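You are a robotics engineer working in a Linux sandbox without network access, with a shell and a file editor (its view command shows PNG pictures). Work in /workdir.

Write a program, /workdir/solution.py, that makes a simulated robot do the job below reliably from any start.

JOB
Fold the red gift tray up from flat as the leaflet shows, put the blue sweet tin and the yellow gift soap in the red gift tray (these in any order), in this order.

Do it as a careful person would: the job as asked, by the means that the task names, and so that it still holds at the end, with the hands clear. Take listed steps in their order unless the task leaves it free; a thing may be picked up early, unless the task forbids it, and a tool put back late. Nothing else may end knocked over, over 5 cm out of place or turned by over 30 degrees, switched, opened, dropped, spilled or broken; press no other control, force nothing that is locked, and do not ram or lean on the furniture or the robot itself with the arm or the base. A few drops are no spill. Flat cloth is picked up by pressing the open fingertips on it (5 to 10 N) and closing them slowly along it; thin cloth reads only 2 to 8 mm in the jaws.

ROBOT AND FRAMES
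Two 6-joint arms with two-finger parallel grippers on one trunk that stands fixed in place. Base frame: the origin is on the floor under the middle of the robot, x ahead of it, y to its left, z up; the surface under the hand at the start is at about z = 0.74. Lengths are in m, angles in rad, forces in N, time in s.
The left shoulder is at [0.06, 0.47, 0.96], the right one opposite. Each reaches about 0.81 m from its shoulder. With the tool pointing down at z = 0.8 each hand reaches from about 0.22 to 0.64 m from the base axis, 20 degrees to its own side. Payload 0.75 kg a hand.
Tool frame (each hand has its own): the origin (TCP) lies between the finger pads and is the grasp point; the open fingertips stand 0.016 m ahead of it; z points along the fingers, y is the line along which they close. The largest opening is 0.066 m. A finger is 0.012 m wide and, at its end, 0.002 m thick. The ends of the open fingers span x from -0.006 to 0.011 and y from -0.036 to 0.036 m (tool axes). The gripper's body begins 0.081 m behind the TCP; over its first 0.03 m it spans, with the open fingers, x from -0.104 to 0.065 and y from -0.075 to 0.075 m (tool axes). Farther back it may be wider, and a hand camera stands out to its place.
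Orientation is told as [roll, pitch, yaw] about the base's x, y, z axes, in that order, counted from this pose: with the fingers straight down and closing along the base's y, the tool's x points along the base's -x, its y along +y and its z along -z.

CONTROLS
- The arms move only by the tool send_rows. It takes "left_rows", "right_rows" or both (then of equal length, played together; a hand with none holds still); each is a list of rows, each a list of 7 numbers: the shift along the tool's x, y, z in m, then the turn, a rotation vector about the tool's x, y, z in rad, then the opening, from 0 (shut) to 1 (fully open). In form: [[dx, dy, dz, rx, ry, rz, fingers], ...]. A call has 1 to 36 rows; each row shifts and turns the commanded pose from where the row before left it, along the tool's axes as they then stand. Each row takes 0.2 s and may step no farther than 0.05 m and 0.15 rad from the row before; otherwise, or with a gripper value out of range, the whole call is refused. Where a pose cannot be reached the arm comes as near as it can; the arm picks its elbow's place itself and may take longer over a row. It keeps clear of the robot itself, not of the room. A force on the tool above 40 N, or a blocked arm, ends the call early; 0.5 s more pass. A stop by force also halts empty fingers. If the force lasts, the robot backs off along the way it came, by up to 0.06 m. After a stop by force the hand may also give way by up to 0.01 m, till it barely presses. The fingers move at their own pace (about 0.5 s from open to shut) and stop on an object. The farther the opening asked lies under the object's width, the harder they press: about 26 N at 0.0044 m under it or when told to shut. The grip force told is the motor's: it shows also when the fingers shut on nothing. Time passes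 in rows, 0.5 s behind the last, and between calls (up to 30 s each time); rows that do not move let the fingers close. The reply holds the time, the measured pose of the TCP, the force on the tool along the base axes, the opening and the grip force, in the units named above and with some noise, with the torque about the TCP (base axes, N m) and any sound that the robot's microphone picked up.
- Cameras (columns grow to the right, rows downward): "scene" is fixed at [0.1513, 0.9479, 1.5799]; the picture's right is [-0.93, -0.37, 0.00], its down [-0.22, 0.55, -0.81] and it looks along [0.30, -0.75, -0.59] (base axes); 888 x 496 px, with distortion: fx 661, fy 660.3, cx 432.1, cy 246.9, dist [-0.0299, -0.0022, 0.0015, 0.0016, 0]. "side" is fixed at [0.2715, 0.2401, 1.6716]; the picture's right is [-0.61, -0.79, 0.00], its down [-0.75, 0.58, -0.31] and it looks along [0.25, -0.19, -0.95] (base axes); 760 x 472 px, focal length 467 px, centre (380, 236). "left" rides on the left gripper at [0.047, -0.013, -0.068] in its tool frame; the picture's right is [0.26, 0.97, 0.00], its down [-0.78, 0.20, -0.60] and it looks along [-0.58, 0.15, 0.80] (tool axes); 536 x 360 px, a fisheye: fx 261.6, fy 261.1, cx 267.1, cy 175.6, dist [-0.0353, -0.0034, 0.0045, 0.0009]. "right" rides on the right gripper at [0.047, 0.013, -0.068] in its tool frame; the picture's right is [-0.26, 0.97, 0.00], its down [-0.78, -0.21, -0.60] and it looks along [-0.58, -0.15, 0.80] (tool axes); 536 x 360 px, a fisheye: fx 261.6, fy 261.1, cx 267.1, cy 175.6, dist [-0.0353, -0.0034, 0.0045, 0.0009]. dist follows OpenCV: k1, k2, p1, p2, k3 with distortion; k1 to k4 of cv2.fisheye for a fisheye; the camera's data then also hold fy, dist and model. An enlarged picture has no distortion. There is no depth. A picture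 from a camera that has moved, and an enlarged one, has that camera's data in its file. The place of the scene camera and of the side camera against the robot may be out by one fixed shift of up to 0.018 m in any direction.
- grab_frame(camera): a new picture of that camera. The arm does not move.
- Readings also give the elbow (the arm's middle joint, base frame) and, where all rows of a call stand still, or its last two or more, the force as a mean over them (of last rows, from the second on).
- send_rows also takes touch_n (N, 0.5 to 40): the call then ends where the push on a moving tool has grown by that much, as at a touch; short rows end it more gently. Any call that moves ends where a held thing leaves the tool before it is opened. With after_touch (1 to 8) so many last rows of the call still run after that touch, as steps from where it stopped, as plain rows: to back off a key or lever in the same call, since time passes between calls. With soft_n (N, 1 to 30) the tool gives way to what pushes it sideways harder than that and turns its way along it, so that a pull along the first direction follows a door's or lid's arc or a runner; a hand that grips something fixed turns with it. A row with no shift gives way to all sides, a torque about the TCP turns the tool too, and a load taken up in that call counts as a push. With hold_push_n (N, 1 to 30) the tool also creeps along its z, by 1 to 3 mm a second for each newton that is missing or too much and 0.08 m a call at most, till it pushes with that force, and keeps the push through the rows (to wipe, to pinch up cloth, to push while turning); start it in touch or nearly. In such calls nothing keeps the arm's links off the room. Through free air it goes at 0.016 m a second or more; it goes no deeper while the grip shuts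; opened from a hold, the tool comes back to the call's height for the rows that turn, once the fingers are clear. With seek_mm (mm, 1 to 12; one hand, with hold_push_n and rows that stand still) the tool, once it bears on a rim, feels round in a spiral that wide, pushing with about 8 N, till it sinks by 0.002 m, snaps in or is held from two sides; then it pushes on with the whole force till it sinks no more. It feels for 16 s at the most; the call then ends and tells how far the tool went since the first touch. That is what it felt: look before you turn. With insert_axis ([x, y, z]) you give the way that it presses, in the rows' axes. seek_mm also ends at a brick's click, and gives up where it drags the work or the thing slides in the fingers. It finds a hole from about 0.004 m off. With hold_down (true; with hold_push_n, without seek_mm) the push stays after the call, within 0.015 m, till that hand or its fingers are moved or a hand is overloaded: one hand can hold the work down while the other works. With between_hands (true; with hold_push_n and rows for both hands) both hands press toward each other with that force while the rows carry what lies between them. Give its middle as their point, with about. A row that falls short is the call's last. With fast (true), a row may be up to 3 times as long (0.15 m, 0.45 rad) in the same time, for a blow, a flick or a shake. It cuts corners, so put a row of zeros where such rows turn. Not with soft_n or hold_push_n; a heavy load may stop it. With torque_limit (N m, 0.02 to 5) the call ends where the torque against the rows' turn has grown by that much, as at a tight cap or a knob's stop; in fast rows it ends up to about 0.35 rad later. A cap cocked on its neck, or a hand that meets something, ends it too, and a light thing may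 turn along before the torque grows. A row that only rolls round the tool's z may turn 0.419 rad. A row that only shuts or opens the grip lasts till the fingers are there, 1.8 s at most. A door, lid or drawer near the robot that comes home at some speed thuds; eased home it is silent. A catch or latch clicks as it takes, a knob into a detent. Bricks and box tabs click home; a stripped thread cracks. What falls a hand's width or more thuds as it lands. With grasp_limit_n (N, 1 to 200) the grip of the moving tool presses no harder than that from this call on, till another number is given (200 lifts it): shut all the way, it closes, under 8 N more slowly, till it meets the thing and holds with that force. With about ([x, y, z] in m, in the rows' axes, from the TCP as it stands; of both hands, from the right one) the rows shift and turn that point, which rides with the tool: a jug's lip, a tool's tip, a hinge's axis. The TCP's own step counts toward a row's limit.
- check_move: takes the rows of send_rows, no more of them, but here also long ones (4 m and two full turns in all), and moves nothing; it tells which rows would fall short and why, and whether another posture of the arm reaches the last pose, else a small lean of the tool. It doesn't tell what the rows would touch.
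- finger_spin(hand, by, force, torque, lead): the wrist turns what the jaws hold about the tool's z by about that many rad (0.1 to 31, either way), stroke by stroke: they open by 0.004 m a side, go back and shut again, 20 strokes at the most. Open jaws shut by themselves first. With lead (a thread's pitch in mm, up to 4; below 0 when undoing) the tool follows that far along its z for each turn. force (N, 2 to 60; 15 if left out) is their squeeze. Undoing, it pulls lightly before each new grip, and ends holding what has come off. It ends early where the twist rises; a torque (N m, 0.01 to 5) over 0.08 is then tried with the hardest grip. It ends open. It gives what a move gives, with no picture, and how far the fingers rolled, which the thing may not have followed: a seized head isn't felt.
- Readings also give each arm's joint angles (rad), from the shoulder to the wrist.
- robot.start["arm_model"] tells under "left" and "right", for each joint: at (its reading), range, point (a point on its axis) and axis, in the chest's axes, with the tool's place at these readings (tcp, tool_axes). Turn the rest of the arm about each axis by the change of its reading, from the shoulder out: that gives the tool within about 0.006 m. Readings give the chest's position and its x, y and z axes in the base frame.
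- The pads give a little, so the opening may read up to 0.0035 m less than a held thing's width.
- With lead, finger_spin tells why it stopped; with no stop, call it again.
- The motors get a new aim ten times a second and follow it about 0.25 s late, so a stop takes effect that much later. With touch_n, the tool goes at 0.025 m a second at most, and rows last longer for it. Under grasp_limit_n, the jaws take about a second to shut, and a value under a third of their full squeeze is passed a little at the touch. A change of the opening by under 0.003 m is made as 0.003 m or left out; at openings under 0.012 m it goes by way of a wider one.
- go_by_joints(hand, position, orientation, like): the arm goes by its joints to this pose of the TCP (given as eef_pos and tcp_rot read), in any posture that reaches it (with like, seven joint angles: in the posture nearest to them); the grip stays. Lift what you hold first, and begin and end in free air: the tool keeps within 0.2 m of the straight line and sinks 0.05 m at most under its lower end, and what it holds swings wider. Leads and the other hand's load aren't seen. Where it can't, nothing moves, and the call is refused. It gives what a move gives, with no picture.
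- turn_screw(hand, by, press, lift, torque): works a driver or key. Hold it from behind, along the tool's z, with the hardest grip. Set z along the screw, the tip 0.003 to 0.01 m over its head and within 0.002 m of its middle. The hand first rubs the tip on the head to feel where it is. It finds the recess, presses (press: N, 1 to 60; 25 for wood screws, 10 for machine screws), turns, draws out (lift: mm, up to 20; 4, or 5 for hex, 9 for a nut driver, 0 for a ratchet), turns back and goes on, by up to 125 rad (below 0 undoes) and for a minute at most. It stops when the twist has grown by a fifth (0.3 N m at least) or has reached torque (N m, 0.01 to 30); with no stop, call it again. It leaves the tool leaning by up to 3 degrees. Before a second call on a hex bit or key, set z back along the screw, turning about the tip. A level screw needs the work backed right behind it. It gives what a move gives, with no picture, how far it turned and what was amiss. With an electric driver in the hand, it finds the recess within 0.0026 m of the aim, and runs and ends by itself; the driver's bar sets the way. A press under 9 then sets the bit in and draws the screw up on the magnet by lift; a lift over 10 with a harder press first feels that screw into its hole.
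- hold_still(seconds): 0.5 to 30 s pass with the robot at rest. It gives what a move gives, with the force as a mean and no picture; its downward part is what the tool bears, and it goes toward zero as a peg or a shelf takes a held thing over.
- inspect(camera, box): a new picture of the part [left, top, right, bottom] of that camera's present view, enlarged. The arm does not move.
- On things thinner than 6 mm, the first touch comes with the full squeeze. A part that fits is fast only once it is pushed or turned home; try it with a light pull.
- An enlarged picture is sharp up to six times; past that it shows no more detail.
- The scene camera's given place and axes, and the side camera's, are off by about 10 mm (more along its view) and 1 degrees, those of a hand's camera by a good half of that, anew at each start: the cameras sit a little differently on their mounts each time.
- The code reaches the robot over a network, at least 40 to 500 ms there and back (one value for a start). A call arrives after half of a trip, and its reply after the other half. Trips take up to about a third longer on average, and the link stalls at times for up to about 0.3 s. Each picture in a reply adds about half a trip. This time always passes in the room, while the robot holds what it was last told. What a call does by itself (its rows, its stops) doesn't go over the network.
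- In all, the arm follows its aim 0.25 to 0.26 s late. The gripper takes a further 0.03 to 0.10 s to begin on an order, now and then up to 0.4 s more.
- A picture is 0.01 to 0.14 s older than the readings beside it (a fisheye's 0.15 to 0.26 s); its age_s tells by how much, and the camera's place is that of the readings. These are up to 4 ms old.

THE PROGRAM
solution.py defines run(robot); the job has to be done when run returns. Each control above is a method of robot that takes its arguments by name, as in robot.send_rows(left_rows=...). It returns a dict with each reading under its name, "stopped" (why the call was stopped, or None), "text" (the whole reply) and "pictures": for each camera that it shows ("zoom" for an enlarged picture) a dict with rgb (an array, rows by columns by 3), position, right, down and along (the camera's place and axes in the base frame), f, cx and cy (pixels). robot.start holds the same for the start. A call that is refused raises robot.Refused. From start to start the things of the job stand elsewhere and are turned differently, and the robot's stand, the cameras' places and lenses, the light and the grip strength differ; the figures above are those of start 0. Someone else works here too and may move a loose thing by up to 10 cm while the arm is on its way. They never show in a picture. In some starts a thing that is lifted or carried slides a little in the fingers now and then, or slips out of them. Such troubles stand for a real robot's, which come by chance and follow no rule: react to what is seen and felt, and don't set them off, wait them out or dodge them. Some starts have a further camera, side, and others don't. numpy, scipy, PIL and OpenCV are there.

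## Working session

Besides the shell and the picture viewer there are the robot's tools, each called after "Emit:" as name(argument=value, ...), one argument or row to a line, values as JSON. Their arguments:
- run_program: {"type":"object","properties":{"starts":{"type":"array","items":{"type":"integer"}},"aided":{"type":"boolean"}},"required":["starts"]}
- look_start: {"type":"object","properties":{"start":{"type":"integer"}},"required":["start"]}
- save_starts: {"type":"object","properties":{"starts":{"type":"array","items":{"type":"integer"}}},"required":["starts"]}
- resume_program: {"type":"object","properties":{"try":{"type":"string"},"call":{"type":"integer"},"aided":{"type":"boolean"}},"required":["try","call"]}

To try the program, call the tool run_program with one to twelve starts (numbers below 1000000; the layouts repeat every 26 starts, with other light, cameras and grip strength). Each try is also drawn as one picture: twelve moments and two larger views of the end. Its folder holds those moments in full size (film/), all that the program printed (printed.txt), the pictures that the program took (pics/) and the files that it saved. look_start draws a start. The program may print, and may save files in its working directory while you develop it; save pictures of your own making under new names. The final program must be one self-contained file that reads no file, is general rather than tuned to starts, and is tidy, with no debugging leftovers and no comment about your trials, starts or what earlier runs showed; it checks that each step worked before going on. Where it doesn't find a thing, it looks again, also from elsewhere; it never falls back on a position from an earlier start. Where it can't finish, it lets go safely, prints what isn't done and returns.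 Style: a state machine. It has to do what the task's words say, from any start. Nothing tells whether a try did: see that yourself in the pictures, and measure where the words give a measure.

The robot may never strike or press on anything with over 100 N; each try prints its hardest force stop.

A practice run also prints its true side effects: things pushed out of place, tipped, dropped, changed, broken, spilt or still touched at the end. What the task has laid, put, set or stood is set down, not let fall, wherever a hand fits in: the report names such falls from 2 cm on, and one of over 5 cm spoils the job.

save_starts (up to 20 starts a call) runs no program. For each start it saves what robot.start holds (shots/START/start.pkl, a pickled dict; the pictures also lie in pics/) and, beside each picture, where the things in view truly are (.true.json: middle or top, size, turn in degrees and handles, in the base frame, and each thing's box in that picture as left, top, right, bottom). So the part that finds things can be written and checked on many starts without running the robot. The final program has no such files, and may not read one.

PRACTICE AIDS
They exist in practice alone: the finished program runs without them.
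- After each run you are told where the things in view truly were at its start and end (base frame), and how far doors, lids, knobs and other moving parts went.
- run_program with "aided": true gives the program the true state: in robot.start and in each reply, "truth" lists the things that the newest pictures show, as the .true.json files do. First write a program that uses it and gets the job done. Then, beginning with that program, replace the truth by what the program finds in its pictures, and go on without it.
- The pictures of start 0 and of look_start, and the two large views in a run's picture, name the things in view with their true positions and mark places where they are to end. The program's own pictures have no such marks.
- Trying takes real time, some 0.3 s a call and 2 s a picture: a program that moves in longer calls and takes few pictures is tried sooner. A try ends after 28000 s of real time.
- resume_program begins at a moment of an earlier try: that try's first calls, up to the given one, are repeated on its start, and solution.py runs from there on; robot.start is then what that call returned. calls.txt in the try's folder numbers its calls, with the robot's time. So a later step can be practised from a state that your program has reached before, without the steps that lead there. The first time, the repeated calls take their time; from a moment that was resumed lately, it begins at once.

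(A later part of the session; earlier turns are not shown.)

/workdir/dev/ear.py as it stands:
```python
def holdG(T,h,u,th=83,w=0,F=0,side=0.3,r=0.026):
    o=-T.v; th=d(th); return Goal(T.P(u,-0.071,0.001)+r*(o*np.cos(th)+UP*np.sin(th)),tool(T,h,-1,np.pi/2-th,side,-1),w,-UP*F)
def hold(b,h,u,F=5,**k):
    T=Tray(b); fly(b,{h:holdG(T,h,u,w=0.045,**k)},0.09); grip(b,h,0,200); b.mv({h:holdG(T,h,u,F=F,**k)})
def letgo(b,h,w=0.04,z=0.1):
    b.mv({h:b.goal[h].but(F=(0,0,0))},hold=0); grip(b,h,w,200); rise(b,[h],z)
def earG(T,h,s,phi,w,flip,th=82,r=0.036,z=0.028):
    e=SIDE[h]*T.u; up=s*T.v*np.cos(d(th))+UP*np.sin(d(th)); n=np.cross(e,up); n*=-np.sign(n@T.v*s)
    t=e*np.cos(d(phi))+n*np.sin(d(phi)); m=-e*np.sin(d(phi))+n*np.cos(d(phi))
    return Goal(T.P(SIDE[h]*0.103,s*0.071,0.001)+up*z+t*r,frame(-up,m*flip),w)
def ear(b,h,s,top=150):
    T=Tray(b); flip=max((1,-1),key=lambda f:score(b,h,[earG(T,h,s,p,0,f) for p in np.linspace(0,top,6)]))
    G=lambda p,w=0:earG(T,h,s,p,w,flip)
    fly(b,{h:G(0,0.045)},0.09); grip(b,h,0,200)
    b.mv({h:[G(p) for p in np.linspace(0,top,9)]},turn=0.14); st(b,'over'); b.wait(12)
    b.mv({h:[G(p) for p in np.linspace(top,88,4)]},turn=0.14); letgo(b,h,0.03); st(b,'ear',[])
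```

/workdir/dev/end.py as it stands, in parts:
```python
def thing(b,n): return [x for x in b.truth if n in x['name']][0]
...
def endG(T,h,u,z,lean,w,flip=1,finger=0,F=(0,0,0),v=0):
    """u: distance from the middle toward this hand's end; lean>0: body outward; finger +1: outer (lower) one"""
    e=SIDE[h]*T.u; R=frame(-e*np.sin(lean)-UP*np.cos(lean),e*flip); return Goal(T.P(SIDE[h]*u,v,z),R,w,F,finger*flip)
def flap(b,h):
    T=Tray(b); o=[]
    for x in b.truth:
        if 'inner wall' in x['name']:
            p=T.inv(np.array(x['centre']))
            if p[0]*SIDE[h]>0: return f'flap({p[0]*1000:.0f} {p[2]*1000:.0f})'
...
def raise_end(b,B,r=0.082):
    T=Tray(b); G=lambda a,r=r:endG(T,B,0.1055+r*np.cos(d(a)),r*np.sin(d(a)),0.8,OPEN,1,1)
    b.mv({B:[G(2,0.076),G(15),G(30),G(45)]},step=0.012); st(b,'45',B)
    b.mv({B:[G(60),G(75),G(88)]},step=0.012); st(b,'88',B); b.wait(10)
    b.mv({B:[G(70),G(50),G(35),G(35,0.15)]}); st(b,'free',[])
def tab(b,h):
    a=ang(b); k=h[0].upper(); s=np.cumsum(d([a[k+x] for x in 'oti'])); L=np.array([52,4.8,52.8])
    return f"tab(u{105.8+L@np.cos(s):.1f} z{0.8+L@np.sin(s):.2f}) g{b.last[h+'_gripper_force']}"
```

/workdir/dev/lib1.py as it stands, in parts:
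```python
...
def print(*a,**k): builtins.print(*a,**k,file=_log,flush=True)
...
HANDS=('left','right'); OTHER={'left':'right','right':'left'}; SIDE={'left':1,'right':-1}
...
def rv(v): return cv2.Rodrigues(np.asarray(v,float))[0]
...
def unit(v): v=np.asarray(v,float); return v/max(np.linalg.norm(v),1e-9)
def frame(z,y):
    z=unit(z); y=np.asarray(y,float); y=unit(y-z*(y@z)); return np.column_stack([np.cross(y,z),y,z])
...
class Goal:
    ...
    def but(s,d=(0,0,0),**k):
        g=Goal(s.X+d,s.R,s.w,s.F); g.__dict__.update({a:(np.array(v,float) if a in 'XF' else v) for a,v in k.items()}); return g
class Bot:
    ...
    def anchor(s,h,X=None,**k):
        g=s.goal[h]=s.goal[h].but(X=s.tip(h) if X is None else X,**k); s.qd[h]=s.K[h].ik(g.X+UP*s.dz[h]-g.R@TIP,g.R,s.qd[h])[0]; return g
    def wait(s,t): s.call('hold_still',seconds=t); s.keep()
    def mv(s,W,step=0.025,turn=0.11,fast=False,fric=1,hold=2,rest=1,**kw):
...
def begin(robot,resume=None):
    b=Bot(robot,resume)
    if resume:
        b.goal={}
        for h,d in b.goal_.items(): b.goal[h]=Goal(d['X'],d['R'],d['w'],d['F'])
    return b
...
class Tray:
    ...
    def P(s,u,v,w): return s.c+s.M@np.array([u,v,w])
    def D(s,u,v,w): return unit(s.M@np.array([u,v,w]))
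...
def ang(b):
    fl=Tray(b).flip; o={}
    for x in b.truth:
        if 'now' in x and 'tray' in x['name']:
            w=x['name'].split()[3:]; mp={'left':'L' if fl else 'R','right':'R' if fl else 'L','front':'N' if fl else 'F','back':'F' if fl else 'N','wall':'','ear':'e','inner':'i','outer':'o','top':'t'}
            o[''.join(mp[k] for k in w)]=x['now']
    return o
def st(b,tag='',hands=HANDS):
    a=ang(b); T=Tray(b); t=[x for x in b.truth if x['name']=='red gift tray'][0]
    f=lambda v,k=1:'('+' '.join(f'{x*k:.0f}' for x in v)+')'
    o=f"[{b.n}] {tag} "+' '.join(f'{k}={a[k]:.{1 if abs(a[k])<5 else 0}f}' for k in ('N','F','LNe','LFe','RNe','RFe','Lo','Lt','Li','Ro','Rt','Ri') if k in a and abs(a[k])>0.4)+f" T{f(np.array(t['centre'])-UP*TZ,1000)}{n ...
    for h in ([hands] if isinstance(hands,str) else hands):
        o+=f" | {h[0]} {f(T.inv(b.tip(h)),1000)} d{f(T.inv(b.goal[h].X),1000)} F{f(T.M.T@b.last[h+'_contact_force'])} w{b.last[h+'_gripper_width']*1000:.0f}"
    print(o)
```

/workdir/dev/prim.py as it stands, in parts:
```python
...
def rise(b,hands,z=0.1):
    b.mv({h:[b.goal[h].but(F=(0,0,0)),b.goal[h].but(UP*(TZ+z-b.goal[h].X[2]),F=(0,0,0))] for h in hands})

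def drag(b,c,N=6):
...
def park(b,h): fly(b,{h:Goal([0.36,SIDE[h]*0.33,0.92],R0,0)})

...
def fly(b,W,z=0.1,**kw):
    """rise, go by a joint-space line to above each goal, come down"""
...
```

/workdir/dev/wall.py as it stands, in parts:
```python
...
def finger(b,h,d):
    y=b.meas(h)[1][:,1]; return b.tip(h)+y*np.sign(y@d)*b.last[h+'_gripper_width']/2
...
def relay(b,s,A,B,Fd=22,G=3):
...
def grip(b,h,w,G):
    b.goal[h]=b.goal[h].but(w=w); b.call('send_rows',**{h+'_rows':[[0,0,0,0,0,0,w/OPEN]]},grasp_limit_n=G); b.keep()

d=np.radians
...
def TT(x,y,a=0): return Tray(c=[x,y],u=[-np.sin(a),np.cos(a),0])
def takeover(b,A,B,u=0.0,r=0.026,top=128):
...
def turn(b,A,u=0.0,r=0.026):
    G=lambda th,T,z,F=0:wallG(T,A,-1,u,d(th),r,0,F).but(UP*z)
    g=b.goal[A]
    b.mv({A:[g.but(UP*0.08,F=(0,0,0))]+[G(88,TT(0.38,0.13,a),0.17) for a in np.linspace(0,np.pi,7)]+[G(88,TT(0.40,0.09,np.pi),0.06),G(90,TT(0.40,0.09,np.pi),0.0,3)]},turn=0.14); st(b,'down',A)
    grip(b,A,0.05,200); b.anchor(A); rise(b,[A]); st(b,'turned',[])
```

Emit:
resume_program(
  try="046_start4",
  call=187,
  aided=true,
)

```text
start 4: the program ran to its end; ended at 693 s after 16 calls; force stops 0; side effects: gift tray back is still touched; picture: runs/050_start4/film.png
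truly, at the start (base frame, m): red gift tray middle [0.444, -0.026, 0.741], turned -85.0 degrees; blue sweet tin middle [0.352, 0.346, 0.76], turned 5.0 degrees; red gift tray inside top [0.448, -0.025, 0.742], turned -85.0 degrees; yellow gift soap middle [0.5, -0.3, 0.756], turned 172.0 degrees; red gift tray left inner wall middle [0.427, 0.162, 0.741], turned to 0.0 degrees (shut 90.0, open 0.0); red gift tray left wall top middle [0.429, 0.134, 0.741], turned to 0.0 degrees (shut 90.0, open 0.0); red gift tray left outer wall middle [0.432, 0.106, 0.741], turned to 0.0 degrees (shut 90.0, open 0.0); red gift tray left front ear middle [0.336, 0.1, 0.741], turned to 0.0 degrees (shut 90.0, open 0.0); red gift tray left back ear middle [0.527, 0.118, 0.741], turned to 0.0 degrees (shut 90.0, open 0.0); red gift tray right front ear middle [0.361, -0.169, 0.741], turned to 0.0 degrees (shut 90.0, open 0.0); red gift tray front wall middle [0.347, -0.034, 0.741], turned to 0.0 degrees (shut 90.0, open 0.0); red gift tray right outer wall middle [0.456, -0.157, 0.741], turned to 0.0 degrees (shut 90.0, open 0.0); red gift tray right wall top middle [0.459, -0.185, 0.741], turned to 0.0 degrees (shut 90.0, open 0.0); red gift tray right inner wall middle [0.462, -0.213, 0.741], turned to 0.0 degrees (shut 90.0, open 0.0); red gift tray back wall middle [0.541, -0.017, 0.741], turned to 0.0 degrees (shut 90.0, open 0.0); red gift tray right back ear middle [0.552, -0.151, 0.741], turned to 0.0 degrees (shut 90.0, open 0.0)
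truly, at the end (base frame, m): red gift tray middle [0.38, -0.009, 0.741], turned 86.0 degrees; blue sweet tin middle [0.531, 0.39, 0.76], turned 6.0 degrees; red gift tray inside top [0.376, -0.009, 0.742], turned 86.0 degrees; yellow gift soap middle [0.5, -0.3, 0.756], turned 172.0 degrees; red gift tray left back ear middle [0.333, -0.11, 0.767], turned to 88.9 degrees (shut 90.0, open 0.0); red gift tray right wall top middle [0.387, 0.094, 0.793], turned to 86.3 degrees (shut 90.0, open 0.0); red gift tray back wall middle [0.308, -0.004, 0.767], turned to 87.6 degrees (shut 90.0, open 0.0); red gift tray right inner wall middle [0.387, 0.092, 0.768], turned to 92.9 degrees (shut 90.0, open 0.0); red gift tray right outer wall middle [0.387, 0.097, 0.767], turned to 89.5 degrees (shut 90.0, open 0.0); red gift tray left outer wall middle [0.372, -0.141, 0.741], turned to 0.4 degrees (shut 90.0, open 0.0); red gift tray right front ear middle [0.429, 0.092, 0.768], turned to 89.6 degrees (shut 90.0, open 0.0); red gift tray right back ear middle [0.347, 0.097, 0.767], turned to 89.6 degrees (shut 90.0, open 0.0); red gift tray left wall top middle [0.37, -0.169, 0.741], turned to 0.8 degrees (shut 90.0, open 0.0); red gift tray left front ear middle [0.415, -0.116, 0.768], turned to 87.9 degrees (shut 90.0, open 0.0); red gift tray left inner wall middle [0.368, -0.197, 0.742], turned to 0.9 degrees (shut 90.0, open 0.0); red gift tray front wall middle [0.454, -0.014, 0.767], turned to 84.8 degrees (shut 90.0, open 0.0)
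truly, parts that move: red gift tray left inner wall turns from 90 (shut) to 0 (open) degrees: 0 at the start, 0 to 0.9 on the way, 0.9 at the end; red gift tray left wall top turns from 90 (shut) to 0 (open) degrees: 0 at the start, 0 to 0.8 on the way, 0.8 at the end; red gift tray left outer wall turns from 90 (shut) to 0 (open) degrees: 0 at the start, 0 to 0.4 on the way, 0.4 at the end; red gift tray left front ear turns from 90 (shut) to 0 (open) degrees: 0 at the start, 0 to 87.9 on the way, 87.9 at the end; red gift tray left back ear turns from 90 (shut) to 0 (open) degrees: 0 at the start, 0 to 88.9 on the way, 88.9 at the end; red gift tray right front ear turns from 90 (shut) to 0 (open) degrees: 0 at the start, 0 to 90.8 on the way, 89.6 at the end; red gift tray front wall turns from 90 (shut) to 0 (open) degrees: 0 at the start, 0 to 86.1 on the way, 84.8 at the end; red gift tray right outer wall turns from 90 (shut) to 0 (open) degrees: 0 at the start, 0 to 90.5 on the way, 89.5 at the end
```

```bash
cd /workdir; cut -c1-220 $(ls -d runs/* | tail -1)/log.txt
```

```text
[188] deep tab(u82.2 z3.00) g0.3 N=88 F=86 LNe=90 LFe=90 RNe=89 RFe=88 Lo=89 Lt=100 Li=58 Rt=0.8 Ri=0.9 T(380 -10 1)-4/0 | l (96 -0 6) d(93 0 6) F(0 -2 -0) w28
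[189] lean tab(u79.0 z4.49) g1.2 N=88 F=86 LNe=90 LFe=90 RNe=89 RFe=88 Lo=89 Lt=100 Li=55 Rt=0.8 Ri=0.9 T(380 -10 1)-4/0 | l (95 1 12) d(93 0 10) F(2 -2 1) w28
   EXTRA 190 ['LOST']
[191] w tab(u89.8 z1.88) g0.7 N=88 F=85 LNe=90 LFe=91 RNe=89 RFe=88 Lo=90 Lt=82 Li=86 Rt=0.8 Ri=0.9 T(380 -9 1)-4/0 | l (99 2 11) d(97 0 10) F(7 -5 0) w18
   EXTRA 192 ['LOST']
[193] w tab(u99.8 z1.36) g1.1 N=88 F=84 LNe=90 LFe=90 RNe=89 RFe=88 Lo=90 Lt=74 Li=104 Rt=0.8 Ri=0.9 T(380 -10 1)-4/0 | l (103 4 11) d(101 -0 10) F(3 -2 -2) w11
[194] G3 tab(u101.4 z1.33) g3.8 N=88 F=84 LNe=90 LFe=90 RNe=89 RFe=88 Lo=90 Lt=74 Li=107 Rt=0.8 Ri=0.9 T(380 -10 1)-4/0 | l (103 3 11) d(104 -0 11) F(-3 4 -1) w8
[195] wait tab(u101.4 z1.30) g4.2 N=88 F=84 LNe=90 LFe=90 RNe=89 RFe=88 Lo=90 Lt=74 Li=106 Rt=0.8 Ri=0.9 T(380 -10 1)-4/0 | l (103 3 11) d(104 -0 11) F(-2 3 1) w8
[196] F6 tab(u101.4 z0.68) g4.9 N=88 F=85 LNe=90 LFe=90 RNe=89 RFe=88 Lo=90 Lt=81 Li=99 Rt=0.8 Ri=0.9 T(380 -10 1)-4/0 | l (104 3 9) d(104 -0 9) F(-3 4 2) w8
[197] F12 tab(u101.5 z0.56) g4.6 N=88 F=85 LNe=90 LFe=90 RNe=89 RFe=88 Lo=90 Lt=83 Li=98 Rt=0.8 Ri=0.9 T(380 -10 1)-4/0 | l (104 3 9) d(104 -0 9) F(-5 6 6) w9
[198] F18 tab(u101.5 z0.45) g4.5 N=88 F=85 LNe=90 LFe=90 RNe=89 RFe=88 Lo=90 Lt=84 Li=96 Rt=0.8 Ri=0.9 T(380 -9 1)-4/0 | l (103 -0 4) d(103 0 9) F(-6 6 8) w9
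[199] wait tab(u101.5 z0.24) g5.9 N=88 F=85 LNe=90 LFe=90 RNe=89 RFe=88 Lo=90 Lt=87 Li=94 Rt=0.8 Ri=0.9 T(380 -9 1)-3/0 | l (104 1 3) d(103 2 9) F(-4 4 7) w10
[200] F0 tab(u101.5 z0.21) g2.8 N=88 F=85 LNe=90 LFe=90 RNe=89 RFe=88 Lo=90 Lt=87 Li=93 Rt=0.8 Ri=0.9 T(380 -9 2)-4/1 | l (104 -1 3) d(103 0 6) F(4 -5 0) w10
[201] free tab(u100.3 z0.36) g0.1 N=88 F=85 LNe=90 LFe=90 RNe=89 RFe=88 Lo=90 Lt=86 Li=93 Rt=0.8 Ri=0.9 T(380 -9 1)-4/0 | l (105 -0 3) d(103 0 6) F(3 -4 -3) w30
[202] off tab(u100.3 z0.36) g0.0 N=88 F=85 LNe=90 LFe=90 RNe=89 RFe=88 Lo=90 Lt=86 Li=93 Rt=0.8 Ri=0.9 T(380 -9 1)-4/0 | l (104 1 100) d(103 0 100) F(1 -1 -2) w30
```

```bash
cd /workdir/dev; for i in 14 15 16 17 18 19 24 25; do echo "#e$i"; tail -14 e$i.py | cut -c1-260; done; cat mock.py; cut -c1-330 ../runs/038_start4/log.txt | head -30
```

```text
#e14
    H=b.tip(A)*[1,1,0]+UP*TZ; H1=H*1; H1[0]=0.37+s*0.071
    arc=lambda a:Goal(H1+0.015*(UP*np.cos(a)+o*np.sin(a)),R(A,a,0.2),0.0)
    b.mv({A:[arc(a) for a in (0,-0.2,-0.4,-0.6,-0.75)]},step=0.012,turn=0.08); st(b,'over',A)
    b.wait(30); st(b,'held',A)
    b.mv({A:[arc(a) for a in (-0.6,-0.4,-0.2,0)]},turn=0.08); b.mv({A:[arc(0).but(w=OPEN),arc(0).but(UP*0.08,w=OPEN)]},grasp_limit_n=200); st(b,'free',[]); b.wait(20); st(b,'later',[])
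    return True
def run(robot):
    b=begin(robot)
    for s,c in ((-1,(0.43,0.0)),(1,(0.36,0.0))):
        for k in range(3):
            drag(b,c)
            if relay(b,s,'left','right'): break
            for h in HANDS: b.anchor(h,w=OPEN)
            rise(b,HANDS)
#e15
def run(robot):
    b=begin(robot,('035_start4',30) if REAL else None)
    if not REAL: drag(b,(0.43,0)); relay(b,-1,'left','right')
    stand(b,-1,'left','right'); crease(b,-1,'left')
    drag(b,(0.345,0))
    if relay(b,1,'left','right'): stand(b,1,'left','right'); crease(b,1,'left')
#e16
    if not REAL: drag(b,(0.43,0)); relay(b,-1,'left','right')
    A,B,s='left','right',-1; T=Tray(b); u=0.07; d=np.radians
    g=b.anchor(A); G=lambda th,r,w,F=0,T=T:wallG(T,A,s,u,d(th),r,w,F)
    b.mv({A:[g.but(F=(0,0,0)),g.but(UP*0.07+T.u*0.02,F=(0,0,0)),g.but(UP*0.08+T.u*0.08,F=(0,0,0))]}); st(b,'out',B); fly(b,{A:G(45,0.08,0.03)},0.08); b.mv({A:G(45,0.024,0.03)},step=0.012,grasp_limit_n=200); st(b,'at')
    grip(b,A,0,200); st(b,'clamp')
    grip(b,B,OPEN,200); st(b,'B open')
    g=b.anchor(B,w=OPEN); b.mv({B:[g.but(F=(0,0,0)),g.but(UP*0.09,F=(0,0,0))]}); park(b,B); st(b,'B off',A)
    T2=shift(T,[0,0.08])
    b.mv({A:[G(th,0.024,0,4) for th in (45,60,75,90)]}); st(b,'up',A)
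    b.mv({A:G(90,0.024,0,2,T2)}); st(b,'moved',A)
    for top,hold in ((125,0),(125,10),(125,30),(125,60),(135,30)):
        b.mv({A:[G(th,0.024,0,5,T2) for th in np.linspace(90,top,4)]}); st(b,'over',A)
        for k in range(int(np.ceil(hold/30))): b.wait(min(30,hold))
        b.mv({A:[G(th,0.024,0,2,T2) for th in np.linspace(top,80,4)]}); grip(b,A,0.04,200); st(b,f'free {hold}',[]); b.wait(10); st(b,'later',[]); grip(b,A,0,200)
#e17
def run(robot):
    b=begin(robot,('037_start4',68) if REAL else None)
    A,B='left','right'
    if not REAL: drag(b,(0.43,0)); relay(b,-1,A,B); takeover(b,A,B)
    else:
        T=Tray(b); b.mv({A:wallG(T,A,-1,0,d(78),0.026,0.04)}); grip(b,A,0,200)
    turn(b,A); drag(b,(0.43,0))
    if relay(b,-1,A,B): takeover(b,A,B); grip(b,A,0.04,200); st(b,'free',A)
#e18
def run(robot):
    b=begin(robot,('038_start4',114) if REAL else None)
    if not REAL: drag(b,(0.40,0.057))
    else: rise(b,['left'])
    hold(b,'left',0.075); T=TT(0.385,0); b.mv({'left':holdG(T,'left',0.075,F=5)},step=0.015); st(b,'moved','left')
    if not REAL:
        for t in b.truth:
            if t['name']=='red gift tray': t['centre']=[0.385,0,0.741]
    for A,B in (('left','right'),('right','left')):
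        if A=='right': letgo(b,B); park(b,B); hold(b,A,-0.075)
        for s in (-1,1): ear(b,B,s)
        park(b,B)
    zoom(b,'scene',Tray(b).c,0.25)
#e19
def run(robot):
    b=begin(robot,('039_start4',161) if REAL else None)
    if not REAL: drag(b,(0.385,0)); park(b,'left'); hold(b,'right',-0.075)
    move_thing(b,'left','tin',(0.53,0.39))
    lift_end(b,'left','right')
    zoom(b,'scene',Tray(b).P(0.1,0,0.03),0.2)
#e24
def run(robot):
    b=begin(robot,('040_start4',175) if REAL else None)
    if not REAL:
        drag(b,(0.385,0)); park(b,'left'); hold(b,'right',-0.075); lift_end(b,'left','right')
    b.mv({'right':holdG(TT(0.382,-0.008,d(-4)),'right',-0.075,88,F=12)}); st(b,'hold','right')
    crease_end(b,'left','right')
    roll(b,'left'); park(b,'left'); letgo(b,'right'); park(b,'right'); st(b,'end',[])
    zoom(b,'scene',Tray(b).P(0.1,0,0.03),0.12)
#e25
def run(robot):
    b=begin(robot,('040_start4',173) if REAL else None)
    if not REAL:
        drag(b,(0.385,0)); park(b,'left'); hold(b,'right',-0.075); lift_end(b,'left','right')
    b.mv({'right':holdG(TT(0.382,-0.008,d(-4)),'right',-0.075,88,F=14)}); st(b,'hold','right')
    raise_end(b,'left')
    roll(b,'left'); park(b,'left'); letgo(b,'right'); park(b,'right'); st(b,'end',[])
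    zoom(b,'scene',Tray(b).P(0.1,0,0.03),0.12)
"""kinematic stand-in: catches code errors and IK failures. usage: mock.py RUNFOLDER"""
import sys,os,pickle,runpy,copy,numpy as np
os.makedirs('/tmp/mock',exist_ok=True); os.chdir('/tmp/mock')
M=runpy.run_path(os.environ.get('S','/workdir/solution.py'))
class Robot:
    class Refused(Exception): pass
    def __init__(s):
        s.start=pickle.load(open('/workdir/runs/'+(sys.argv[1] if len(sys.argv)>1 else '024_start4')+'/start.pkl','rb')); s.r=dict(s.start); s.r['text']=''; s.r['stopped']=None
        s.K={h:M['Kin'](s.start,h) for h in M['HANDS']}; s.n=0; s.up={}
    def send_rows(s,**k):
        s.r=dict(s.r); s.n+=1
        for h in M['HANDS']:
            if h+'_rows' not in k: continue
            p=np.array(s.r[h+'_eef_pos'])-[0,0,s.up.get(h,0)]; R=M['rpy2R'](s.r[h+'_tcp_rot']); q=np.array(s.r[h+'_joint angles'])[[0,1,3,4,5,6]]
            assert len(k[h+'_rows'])<=36
            for r in k[h+'_rows']:
                p=p+R@r[:3]; R=R@M['rv'](r[3:6]); q,e=s.K[h].ik(p,R,q)
                if e>2e-3: print('mock: row short',s.n,h,p,e)
            s.up[h]=max(0,0.74-min((p+R@[0.0025,y*r[6]*0.033,0.016])[2] for y in (1,-1))); p=p+[0,0,s.up[h]]
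            s.r[h+'_eef_pos']=list(p); s.r[h+'_tcp_rot']=list(M['R2rpy'](R)); s.r[h+'_joint angles']=list(np.insert(q,2,0)); s.r[h+'_gripper_width']=r[6]*0.066
        return s.r
    def hold_still(s,**k): return s.r
    def grab_frame(s,camera): return s.r
    def inspect(s,camera,box): r=dict(s.r); r['pictures']={'zoom':s.r['pictures'][camera]}; return r
G=M['run'].__globals__; d0=G.get('drag')
def drag(b,c,*a,**k):
    d0(b,c,*a,**k)
    for t in b.truth:
        if t['name']=='red gift tray': t['centre']=[*c[:2],0.741]; t['yaw']=-90+np.degrees(c[2] if len(c)>2 else 0)
G['drag']=drag
M['run'](Robot()); print(open('log.txt').read()[-600:])
[72] down F=91 LNe=1.0 RNe=1.2 Lo=0.6 Ro=0.8 Rt=1.3 Ri=1.3 T(405 100 1)-2/0 | l (-3 67 29) d(-8 66 27) F(6 -6 7) w1
[74] turned F=79 LNe=1.0 RNe=1.2 Lo=0.6 Ro=0.8 Rt=1.3 Ri=1.3 T(405 99 1)-2/0
[79] dragged F=78 Rt=0.9 Ri=1.0 T(432 10 1)-1/0
[98] slid:0.1/s8[w66 q0.4 4,-0.0][w66 q0.6 3,0.2] a-0.04,-0.00:0.3/s9[w66 q-0.9 2,1.0][w65 q-0.9 0,-0.0] shut:0.4/s9[w64 q0.6 2,0.4][w65 q-0.9 0,0.0] up:3.7/s9[w63 q-1.0 1,4.2][w65 q-0.7 -0,0.2] up:6.1/s9[w63 q-1.0 1,6.4][w65 q-0.7 -1,0.2] B:6.1/s9[w63 q-1.2 1,6.6][w64 q-0.5 -1,0.2] open:6.2/s9[w64 q-0.6 2,6.8][w64 q-0.6 -1,0.2]
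[102] 0.1:12.9/s10[w64 q-0.5 2,6.8][w64 q-0.9 -1,6.1] 0.2:20.0/s10[w64 q-0.5 2,6.8][w64 q-0.9 -2,12.6] 0.35:30.2/s10[w64 q-0.5 2,6.7][w63 q-0.8 -5,21.0] 0.5:41.0/s10[w64 q-0.5 2,6.6][w61 q-0.7 -11,29.4]
[107] clamp N=43 F=78 Ro=1.6 Rt=0.9 Ri=1.0 T(450 6 4)-7/2 | l (1 -96 17) d(-3 -98 19) F(-1 1 -0) w1 | r (-89 -85 17) d(-89 -95 16) F(-7 -13 30) w62
[111] over N=124 F=78 Ro=0.6 Rt=0.9 Ri=1.0 T(397 63 1)-1/0 | l (-14 -54 32) d(-14 -62 21) F(10 -9 13) w1
[114] free N=74 F=78 Ro=0.6 Rt=0.9 Ri=1.0 T(400 57 1)-3/0 | l (-8 -83 29) d(-11 -85 27) F(5 -3 0) w40
```

```bash
cd /workdir/dev; cat > full1.py <<'EOF'
def enter(b,B,A):
    T=Tray(b); G=lambda u,z,F=(0,0,0),v=0:endG(T,B,u,z,0.8,OPEN,1,1,F,v)
    fly(b,{B:G(0.232,0.015,v=-0.03)},0.09); b.mv({B:G(0.232,0,-UP*5,-0.03)},step=0.005); b.dz[B]+=finger(b,B,SIDE[B]*T.u)[2]-TZ; b.anchor(B)
    g=b.goal[A]; b.mv({A:g.but(UP*0.042,F=(0,0,0))},step=0.01); st(b,'lifted '+flap(b,B))
    b.mv({B:[G(0.19,0.002,v=-0.03),G(0.18,0.002)]},step=0.01)
    b.mv({A:g.but(F=-UP*14)},step=0.01); st(b,'lowered '+flap(b,B))
def roll2(b,B,r=0.04,u0=0.1055):
    T=Tray(b); f=1; a=ang(b); k=B[0].upper(); ao=a[k+'o']; ai=ao+a[k+'t']+a[k+'i']
    if not REAL: ao,ai=48,50
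    e=lambda a:np.array([np.cos(d(a)),np.sin(d(a))])
    def V(ao,ai,off=0,r=r):
        H=np.array([u0,0])+0.054*e(ao); Pi=H+r*e(ai)+(0.003+off)*e(ai-90); Po=H-0.032*e(ao)+0.001*e(ao-90); D=Pi-Po
        return endG(T,B,*Pi,min(np.arctan2(D[1],-D[0]),d(58)),min(np.linalg.norm(D),OPEN),f,-1)
    fly(b,{B:V(ao,ai,0.04)},0.09)
    for p in ((ao,ai),(70,85),(90,115),(90,140),(90,165),(90,190),(90,210),(90,230)):
        b.mv({B:V(*p,r=min(r,np.interp(p[1],(170,250),(r,0.034))))},step=0.006,turn=0.05)
        if p[1] in (115,165,230): st(b,f'V{p[1]:.0f}',B)
    G=lambda z,a,w,F=0:endG(T,B,0.107,z,a,w,1,1,-UP*F); S=lambda t:st(b,t+' '+tab(b,B),B)
    b.mv({B:[G(0.018,0,0.028),G(0.006,0,0.028),G(0.013,-0.1,0.028)]},step=0.004); S('deep')
    for w in (0.018,0.012): b.mv({B:G(0.013,-0.1,w)},step=0.002)
    b.mv({B:G(0.013,-0.1,0.007).but(w=0)},step=0.002,grasp_limit_n=3); b.wait(2); S('G3')
    b.mv({B:G(0.009,-0.1,0.007,16).but(w=0)},step=0.002); b.wait(3); S('F')
    b.mv({B:G(0.006,-0.1,0.007).but(w=0)},step=0.002)
    grip(b,B,0.03,200); rise(b,[B]); S('off')
def pick(b,h,n,to,yaw=None,z=0):
    t=thing(b,n); c=np.array(t['centre']); y=np.array([0,1.,0])
    if 'soap' in n: a=d(t['yaw']); y=np.array([-np.sin(a),np.cos(a),0]); y*=np.sign(y[1])
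    def G(p,y,w,z):
        r=np.array([p[0]-0.06,p[1]-SIDE[h]*0.47,0]); return Goal([*p[:2],TZ+z],rv(np.cross(unit(r),UP)*np.clip((np.linalg.norm(r)-0.54)*5,0,0.5))@frame(-UP,y),w)
    fly(b,{h:G(c,y,OPEN,0.06)},0.1); b.mv({h:G(c,y,OPEN,0.012)},step=0.012); grip(b,h,0.035,12); b.wait(0.5); st(b,'got '+n,h)
    fly(b,{h:G(to,y if yaw is None else yaw,0.035,0.012+z)},0.11); grip(b,h,OPEN,200); rise(b,[h]); print(thing(b,n)['centre'],thing(b,n)['tilt'])
def wall(b,A,B):
    for k in range(3):
        drag(b,(0.43,0))
        if relay(b,-1,A,B): break
        for h in HANDS: b.anchor(h,w=OPEN)
        rise(b,HANDS)
    else: raise RuntimeError('relay')
    takeover(b,A,B)
def job(b):
    A,B='left','right'
    for h,n,to in (('left','tin',(0.53,0.39)),('right','soap',(0.53,-0.33))):
        c=thing(b,n)['centre']
        if c[0]<0.5 or abs(c[1])<0.3 and c[0]<0.62: pick(b,h,n,to)
    wall(b,A,B); turn(b,A); wall(b,A,B); grip(b,A,0.04,200); rise(b,[A]); st(b,'walls',[])
    hold(b,'left',0.075); T=TT(0.385,0); b.mv({'left':holdG(T,'left',0.075,F=5)},step=0.015); st(b,'moved','left')
    if not REAL: thing(b,'red gift tray')['centre']=[0.385,0,0.741]
    for A,B in (('left','right'),('right','left')):
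        if A=='right': letgo(b,B); park(b,B); hold(b,A,-0.075)
        for s in (-1,1): ear(b,B,s)
        park(b,B)
    for A,B in (('right','left'),('left','right')):
        if A=='left': letgo(b,B); park(b,B); hold(b,A,0.065)
        b.mv({A:holdG(Tray(b),A,SIDE[A]*(0.075 if A=='right' else 0.065),88,F=14)})
        enter(b,B,A); raise_end(b,B); roll2(b,B); park(b,B)
    letgo(b,A); park(b,A); st(b,'folded',[])
    T=Tray(b); pick(b,'left','tin',T.P(0.04,0,0),T.v,0.002); park(b,'left'); T=Tray(b); pick(b,'right','soap',T.P(-0.04,0,0),T.v,0.002); park(b,'right'); st(b,'end',[])
def run(robot):
    b=begin(robot)
    try: job(b)
    except Exception as e:
        import traceback; print(traceback.format_exc()[-500:])
EOF
cat lib1.py coll.py prim.py wall.py ear.py end.py full1.py > ../solution.py; time python mock.py >/dev/null; grep -E 'CLOSE|Error' /tmp/mock/log.txt | tr '\n' ' '; tail -3 /tmp/mock/log.txt | cut -c1-200
```

```text
    if e>1e-3: raise RuntimeError(f'NO POSE {h} {top.X} {q1}') RuntimeError: NO POSE right [ 0.355 -0.209  0.83 ] [ 0.3496  0.2944  2.2546  1.3012  0.7726 -3.0543]                ^^^^^^^^^^^^^^^^^^^^^^^^^^^^^^^^^^^^^^^^^^^^^^^
RuntimeError: NO POSE right [ 0.355 -0.209  0.83 ] [ 0.3496  0.2944  2.2546  1.3012  0.7726 -3.0543]

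real	0m7.855s
user	0m7.029s
sys	0m0.286s
```

```bash
cd /workdir/dev; sed -i 's/    e=SIDE\[h\]\*T.u; R=frame(-e\*np.sin(lean)/    flip*=SIDE[h]; e=SIDE[h]*T.u; R=frame(-e*np.sin(lean)/' end.py
cat lib1.py coll.py prim.py wall.py ear.py end.py full1.py > ../solution.py; time python mock.py >/dev/null; grep -E 'CLOSE|Error' /tmp/mock/log.txt | tr '\n' ' '; tail -3 /tmp/mock/log.txt | cut -c1-200
```

```text
[205] got soap  T(385 0 1)0/0 | r (-300 117 15) d(-300 115 12) F(0 -0 0) w35
[0.5, -0.3, 0.756] 0
[209] end  T(385 0 1)0/0
real	0m9.508s
user	0m8.674s
sys	0m0.217s
```

Emit:
run_program(
  starts=[0,1,2,3],
  aided=true,
)

```text
start 0: the program ran to its end; ended at 580 s after 205 calls; force stops 3, the hardest at 50 N; side effects: gift tray front is still touched; picture: runs/051_start0/film.png
truly, at the start (base frame, m): red gift tray middle [0.483, 0.043, 0.741], turned 62.0 degrees; blue sweet tin middle [0.573, 0.367, 0.76], turned 164.0 degrees; red gift tray inside top [0.48, 0.045, 0.742], turned 62.0 degrees; yellow gift soap middle [0.567, -0.242, 0.756], turned -6.0 degrees; red gift tray left inner wall middle [0.393, -0.123, 0.741], turned to 0.0 degrees (shut 90.0, open 0.0); red gift tray left back ear middle [0.335, -0.031, 0.741], turned to 0.0 degrees (shut 90.0, open 0.0); red gift tray left wall top middle [0.407, -0.098, 0.741], turned to 0.0 degrees (shut 90.0, open 0.0); red gift tray left outer wall middle [0.42, -0.073, 0.741], turned to 0.0 degrees (shut 90.0, open 0.0); red gift tray left front ear middle [0.503, -0.122, 0.741], turned to 0.0 degrees (shut 90.0, open 0.0); red gift tray back wall middle [0.398, 0.089, 0.741], turned to 0.0 degrees (shut 90.0, open 0.0); red gift tray right back ear middle [0.463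, 0.207, 0.741], turned to 0.0 degrees (shut 90.0, open 0.0); red gift tray front wall middle [0.569, -0.004, 0.741], turned to 0.0 degrees (shut 90.0, open 0.0); red gift tray right outer wall middle [0.546, 0.159, 0.741], turned to 0.0 degrees (shut 90.0, open 0.0); red gift tray right wall top middle [0.559, 0.184, 0.741], turned to 0.0 degrees (shut 90.0, open 0.0); red gift tray right inner wall middle [0.573, 0.208, 0.741], turned to 0.0 degrees (shut 90.0, open 0.0)
truly, at the end (base frame, m): red gift tray middle [0.391, -0.016, 0.741], turned -106.0 degrees; blue sweet tin middle [0.573, 0.367, 0.76], turned 164.0 degrees; red gift tray inside top [0.395, -0.018, 0.742], turned -106.0 degrees; yellow gift soap middle [0.531, -0.329, 0.756], turned -10.0 degrees; red gift tray left front ear middle [0.38, 0.094, 0.767], turned to 89.6 degrees (shut 90.0, open 0.0); red gift tray front wall middle [0.322, 0.003, 0.767], turned to 88.1 degrees (shut 90.0, open 0.0); red gift tray left wall top middle [0.419, 0.083, 0.793], turned to 81.8 degrees (shut 90.0, open 0.0); red gift tray left inner wall middle [0.418, 0.081, 0.768], turned to 97.3 degrees (shut 90.0, open 0.0); red gift tray left outer wall middle [0.419, 0.086, 0.767], turned to 89.5 degrees (shut 90.0, open 0.0); red gift tray left back ear middle [0.459, 0.072, 0.768], turned to 89.6 degrees (shut 90.0, open 0.0); red gift tray right inner wall middle [0.34, -0.198, 0.741], turned to 0.0 degrees (shut 90.0, open 0.0); red gift tray right wall top middle [0.348, -0.171, 0.741], turned to -0.0 degrees (shut 90.0, open 0.0); red gift tray right front ear middle [0.303, -0.127, 0.766], turned to 32.1 degrees (shut 90.0, open 0.0); red gift tray right outer wall middle [0.355, -0.144, 0.741], turned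 to 0.0 degrees (shut 90.0, open 0.0); red gift tray right back ear middle [0.402, -0.13, 0.768], turned to 84.4 degrees (shut 90.0, open 0.0); red gift tray back wall middle [0.462, -0.036, 0.767], turned to 84.6 degrees (shut 90.0, open 0.0)
truly, parts that move: red gift tray left inner wall turns from 90 (shut) to 0 (open) degrees: 0 at the start, 0 to 106.1 on the way, 97.3 at the end; red gift tray left back ear turns from 90 (shut) to 0 (open) degrees: 0 at the start, -1.6 to 146.1 on the way, 89.6 at the end; red gift tray left wall top turns from 90 (shut) to 0 (open) degrees: 0 at the start, 0 to 101.3 on the way, 81.8 at the end; red gift tray left outer wall turns from 90 (shut) to 0 (open) degrees: 0 at the start, 0 to 90.8 on the way, 89.5 at the end; red gift tray left front ear turns from 90 (shut) to 0 (open) degrees: 0 at the start, 0 to 147.6 on the way, 89.6 at the end; red gift tray back wall turns from 90 (shut) to 0 (open) degrees: 0 at the start, 0 to 126.8 on the way, 84.6 at the end; red gift tray right back ear turns from 90 (shut) to 0 (open) degrees: 0 at the start, -2.5 to 143.9 on the way, 84.4 at the end; red gift tray front wall turns from 90 (shut) to 0 (open) degrees: 0 at the start, 0 to 127.6 on the way, 88.1 at the end

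start 1: the program ran to its end; ended at 393 s after 163 calls; force stops 2, the hardest at 40 N; side effects: none; picture: runs/051_start1/film.png
truly, at the start (base frame, m): red gift tray middle [0.446, 0.099, 0.741], turned 52.0 degrees; blue sweet tin middle [0.534, 0.347, 0.76], turned -130.0 degrees; red gift tray inside top [0.443, 0.101, 0.742], turned 52.0 degrees; yellow gift soap middle [0.546, -0.254, 0.756], turned -120.0 degrees; red gift tray right back ear middle [0.456, 0.264, 0.741], turned to 0.0 degrees (shut 90.0, open 0.0); red gift tray right inner wall middle [0.563, 0.246, 0.741], turned to 0.0 degrees (shut 90.0, open 0.0); red gift tray right wall top middle [0.546, 0.224, 0.741], turned to 0.0 degrees (shut 90.0, open 0.0); red gift tray left inner wall middle [0.329, -0.048, 0.741], turned to 0.0 degrees (shut 90.0, open 0.0); red gift tray right outer wall middle [0.528, 0.202, 0.741], turned to 0.0 degrees (shut 90.0, open 0.0); red gift tray left wall top middle [0.346, -0.027, 0.741], turned to 0.0 degrees (shut 90.0, open 0.0); red gift tray left outer wall middle [0.364, -0.004, 0.741], turned to 0.0 degrees (shut 90.0, open 0.0); red gift tray left front ear middle [0.437, -0.066, 0.741], turned to 0.0 degrees (shut 90.0, open 0.0); red gift tray left back ear middle [0.287, 0.053, 0.741], turned to 0.0 degrees (shut 90.0, open 0.0); red gift tray back wall middle [0.37, 0.159, 0.741], turned to 0.0 degrees (shut 90.0, open 0.0); red gift tray right front ear middle [0.605, 0.145, 0.741], turned to 0.0 degrees (shut 90.0, open 0.0); red gift tray front wall middle [0.522, 0.038, 0.741], turned to 0.0 degrees (shut 90.0, open 0.0)
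truly, at the end (base frame, m): red gift tray middle [0.41, 0.004, 0.741], turned 96.0 degrees; blue sweet tin middle [0.534, 0.347, 0.76], turned -130.0 degrees; red gift tray inside top [0.406, 0.004, 0.742], turned 96.0 degrees; yellow gift soap middle [0.529, -0.329, 0.756], turned -121.0 degrees; red gift tray left front ear middle [0.519, -0.121, 0.741], turned to 0.1 degrees (shut 90.0, open 0.0); red gift tray right back ear middle [0.303, 0.13, 0.749], turned to 0.1 degrees (shut 90.0, open 0.0); red gift tray left outer wall middle [0.423, -0.127, 0.741], turned to 0.2 degrees (shut 90.0, open 0.0); red gift tray back wall middle [0.315, -0.005, 0.749], turned to 18.1 degrees (shut 90.0, open 0.0); red gift tray left wall top middle [0.426, -0.155, 0.741], turned to -0.0 degrees (shut 90.0, open 0.0); red gift tray left inner wall middle [0.429, -0.183, 0.741], turned to -0.0 degrees (shut 90.0, open 0.0); red gift tray right outer wall middle [0.397, 0.136, 0.741], turned to 0.2 degrees (shut 90.0, open 0.0); red gift tray right wall top middle [0.394, 0.164, 0.741], turned to -0.0 degrees (shut 90.0, open 0.0); red gift tray right inner wall middle [0.391, 0.192, 0.741], turned to -0.0 degrees (shut 90.0, open 0.0); red gift tray front wall middle [0.507, 0.014, 0.741], turned to 0.1 degrees (shut 90.0, open 0.0); red gift tray left back ear middle [0.33, -0.139, 0.749], turned to 0.3 degrees (shut 90.0, open 0.0); red gift tray right front ear middle [0.492, 0.148, 0.741], turned to 0.2 degrees (shut 90.0, open 0.0)
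truly, parts that move: red gift tray right back ear turns from 90 (shut) to 0 (open) degrees: 0 at the start, 0 to 0.1 on the way, 0.1 at the end; red gift tray right inner wall turns from 90 (shut) to 0 (open) degrees: 0 at the start, 0 to 0 on the way, -0 at the end; red gift tray right wall top turns from 90 (shut) to 0 (open) degrees: 0 at the start, 0 to 0 on the way, -0 at the end; red gift tray left inner wall turns from 90 (shut) to 0 (open) degrees: 0 at the start, 0 to 0 on the way, -0 at the end; red gift tray right outer wall turns from 90 (shut) to 0 (open) degrees: 0 at the start, 0 to 0.6 on the way, 0.2 at the end; red gift tray left wall top turns from 90 (shut) to 0 (open) degrees: 0 at the start, 0 to 0 on the way, -0 at the end; red gift tray left outer wall turns from 90 (shut) to 0 (open) degrees: 0 at the start, 0 to 0.9 on the way, 0.2 at the end; red gift tray left front ear turns from 90 (shut) to 0 (open) degrees: 0 at the start, 0 to 0.7 on the way, 0.1 at the end

start 2: the program ran to its end; ended at 476 s after 151 calls; force stops 1, the hardest at 47 N; side effects: gift tray back is still touched; picture: runs/051_start2/film.png
truly, at the start (base frame, m): red gift tray middle [0.494, -0.047, 0.741], turned -66.0 degrees; blue sweet tin middle [0.491, 0.455, 0.76], turned -33.0 degrees; red gift tray inside top [0.497, -0.045, 0.742], turned -66.0 degrees; yellow gift soap middle [0.352, -0.235, 0.756], turned 67.0 degrees; red gift tray front wall middle [0.405, -0.086, 0.741], turned to 0.0 degrees (shut 90.0, open 0.0); red gift tray left front ear middle [0.352, 0.038, 0.741], turned to 0.0 degrees (shut 90.0, open 0.0); red gift tray right front ear middle [0.46, -0.209, 0.741], turned to 0.0 degrees (shut 90.0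, open 0.0); red gift tray left outer wall middle [0.44, 0.074, 0.741], turned to 0.0 degrees (shut 90.0, open 0.0); red gift tray right outer wall middle [0.547, -0.168, 0.741], turned to 0.0 degrees (shut 90.0, open 0.0); red gift tray left inner wall middle [0.418, 0.125, 0.741], turned to 0.0 degrees (shut 90.0, open 0.0); red gift tray left wall top middle [0.429, 0.1, 0.741], turned to 0.0 degrees (shut 90.0, open 0.0); red gift tray right wall top middle [0.558, -0.194, 0.741], turned to 0.0 degrees (shut 90.0, open 0.0); red gift tray right inner wall middle [0.569, -0.219, 0.741], turned to 0.0 degrees (shut 90.0, open 0.0); red gift tray back wall middle [0.582, -0.008, 0.741], turned to 0.0 degrees (shut 90.0, open 0.0); red gift tray left back ear middle [0.527, 0.115, 0.741], turned to 0.0 degrees (shut 90.0, open 0.0); red gift tray right back ear middle [0.635, -0.132, 0.741], turned to 0.0 degrees (shut 90.0, open 0.0)
truly, at the end (base frame, m): red gift tray middle [0.388, -0.004, 0.741], turned 89.0 degrees; blue sweet tin middle [0.529, 0.389, 0.76], turned -33.0 degrees; red gift tray inside top [0.384, -0.004, 0.742], turned 89.0 degrees; yellow gift soap middle [0.531, -0.328, 0.756], turned 68.0 degrees; red gift tray left back ear middle [0.342, -0.124, 0.766], turned to 56.6 degrees (shut 90.0, open 0.0); red gift tray back wall middle [0.316, -0.003, 0.767], turned to 88.4 degrees (shut 90.0, open 0.0); red gift tray left outer wall middle [0.387, -0.136, 0.741], turned to 0.7 degrees (shut 90.0, open 0.0); red gift tray left wall top middle [0.386, -0.164, 0.742], turned to 0.7 degrees (shut 90.0, open 0.0); red gift tray left front ear middle [0.434, -0.111, 0.773], turned to 84.2 degrees (shut 90.0, open 0.0); red gift tray right inner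 wall middle [0.39, 0.184, 0.741], turned to -0.2 degrees (shut 90.0, open 0.0); red gift tray left inner wall middle [0.386, -0.192, 0.742], turned to 0.1 degrees (shut 90.0, open 0.0); red gift tray right wall top middle [0.389, 0.156, 0.741], turned to -0.0 degrees (shut 90.0, open 0.0); red gift tray right outer wall middle [0.389, 0.128, 0.741], turned to 0.2 degrees (shut 90.0, open 0.0); red gift tray right back ear middle [0.349, 0.102, 0.766], turned to 87.0 degrees (shut 90.0, open 0.0); red gift tray right front ear middle [0.436, 0.099, 0.773], turned to 89.4 degrees (shut 90.0, open 0.0); red gift tray front wall middle [0.466, -0.005, 0.766], turned to 75.0 degrees (shut 90.0, open 0.0)
truly, parts that move: red gift tray front wall turns from 90 (shut) to 0 (open) degrees: 0 at the start, 0 to 126.7 on the way, 75 at the end; red gift tray left front ear turns from 90 (shut) to 0 (open) degrees: 0 at the start, -1.6 to 145.9 on the way, 84.2 at the end; red gift tray right front ear turns from 90 (shut) to 0 (open) degrees: 0 at the start, 0 to 150.3 on the way, 89.4 at the end; red gift tray left outer wall turns from 90 (shut) to 0 (open) degrees: 0 at the start, 0 to 1.2 on the way, 0.7 at the end; red gift tray right outer wall turns from 90 (shut) to 0 (open) degrees: 0 at the start, -0.1 to 1.5 on the way, 0.2 at the end; red gift tray left inner wall turns from 90 (shut) to 0 (open) degrees: 0 at the start, 0 to 0.1 on the way, 0.1 at the end; red gift tray left wall top turns from 90 (shut) to 0 (open) degrees: 0 at the start, 0 to 0.8 on the way, 0.7 at the end; red gift tray right wall top turns from 90 (shut) to 0 (open) degrees: 0 at the start, 0 to 0.1 on the way, -0 at the end

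start 3: the program ran to its end; ended at 310 s after 107 calls; force stops 1, the hardest at 40 N; side effects: none; picture: runs/051_start3/film.png
truly, at the start (base frame, m): red gift tray middle [0.461, 0.009, 0.741], turned 65.0 degrees; blue sweet tin middle [0.555, 0.299, 0.76], turned 159.0 degrees; red gift tray inside top [0.458, 0.011, 0.742], turned 65.0 degrees; yellow gift soap middle [0.382, -0.34, 0.756], turned -49.0 degrees; red gift tray left inner wall middle [0.382, -0.161, 0.741], turned to 0.0 degrees (shut 90.0, open 0.0); red gift tray left wall top middle [0.393, -0.136, 0.741], turned to 0.0 degrees (shut 90.0, open 0.0); red gift tray left front ear middle [0.491, -0.154, 0.741], turned to 0.0 degrees (shut 90.0, open 0.0); red gift tray left outer wall middle [0.405, -0.11, 0.741], turned to 0.0 degrees (shut 90.0, open 0.0); red gift tray back wall middle [0.373, 0.05, 0.741], turned to 0.0 degrees (shut 90.0, open 0.0); red gift tray right back ear middle [0.432, 0.172, 0.741], turned to 0.0 degrees (shut 90.0, open 0.0); red gift tray left back ear middle [0.317, -0.073, 0.741], turned to 0.0 degrees (shut 90.0, open 0.0); red gift tray right outer wall middle [0.517, 0.129, 0.741], turned to 0.0 degrees (shut 90.0, open 0.0); red gift tray right wall top middle [0.529, 0.154, 0.741], turned to 0.0 degrees (shut 90.0, open 0.0); red gift tray front wall middle [0.549, -0.032, 0.741], turned to 0.0 degrees (shut 90.0, open 0.0); red gift tray right inner wall middle [0.541, 0.18, 0.741], turned to 0.0 degrees (shut 90.0, open 0.0); red gift tray right front ear middle [0.605, 0.091, 0.741], turned to 0.0 degrees (shut 90.0, open 0.0)
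truly, at the end (base frame, m): red gift tray middle [0.409, 0.005, 0.741], turned 96.0 degrees; blue sweet tin middle [0.529, 0.389, 0.76], turned 159.0 degrees; red gift tray inside top [0.405, 0.005, 0.742], turned 96.0 degrees; yellow gift soap middle [0.527, -0.33, 0.756], turned -49.0 degrees; red gift tray right back ear middle [0.303, 0.13, 0.752], turned to 0.0 degrees (shut 90.0, open 0.0); red gift tray left front ear middle [0.518, -0.12, 0.741], turned to 0.0 degrees (shut 90.0, open 0.0); red gift tray left outer wall middle [0.422, -0.126, 0.741], turned to 0.2 degrees (shut 90.0, open 0.0); red gift tray left wall top middle [0.425, -0.154, 0.741], turned to -0.0 degrees (shut 90.0, open 0.0); red gift tray back wall middle [0.315, -0.004, 0.753], turned to 26.1 degrees (shut 90.0, open 0.0); red gift tray left inner wall middle [0.428, -0.182, 0.741], turned to -0.0 degrees (shut 90.0, open 0.0); red gift tray right outer wall middle [0.396, 0.136, 0.741], turned to 0.2 degrees (shut 90.0, open 0.0); red gift tray right wall top middle [0.393, 0.165, 0.741], turned to -0.0 degrees (shut 90.0, open 0.0); red gift tray right inner wall middle [0.391, 0.192, 0.741], turned to -0.0 degrees (shut 90.0, open 0.0); red gift tray front wall middle [0.506, 0.015, 0.741], turned to 0.1 degrees (shut 90.0, open 0.0); red gift tray left back ear middle [0.33, -0.139, 0.752], turned to -0.0 degrees (shut 90.0, open 0.0); red gift tray right front ear middle [0.491, 0.149, 0.741], turned to 0.1 degrees (shut 90.0, open 0.0)
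truly, parts that move: red gift tray left inner wall turns from 90 (shut) to 0 (open) degrees: 0 at the start, 0 to 0 on the way, -0 at the end; red gift tray left wall top turns from 90 (shut) to 0 (open) degrees: 0 at the start, 0 to 0 on the way, -0 at the end; red gift tray left front ear turns from 90 (shut) to 0 (open) degrees: 0 at the start, 0 to 0.1 on the way, 0 at the end; red gift tray left outer wall turns from 90 (shut) to 0 (open) degrees: 0 at the start, 0 to 0.2 on the way, 0.2 at the end; red gift tray back wall turns from 90 (shut) to 0 (open) degrees: 0 at the start, 0 to 60.5 on the way, 26.1 at the end; red gift tray right back ear turns from 90 (shut) to 0 (open) degrees: 0 at the start, 0 to 0 on the way, 0 at the end; red gift tray left back ear turns from 90 (shut) to 0 (open) degrees: 0 at the start, 0 to 0 on the way, -0 at the end; red gift tray right outer wall turns from 90 (shut) to 0 (open) degrees: 0 at the start, 0 to 0.5 on the way, 0.2 at the end
```

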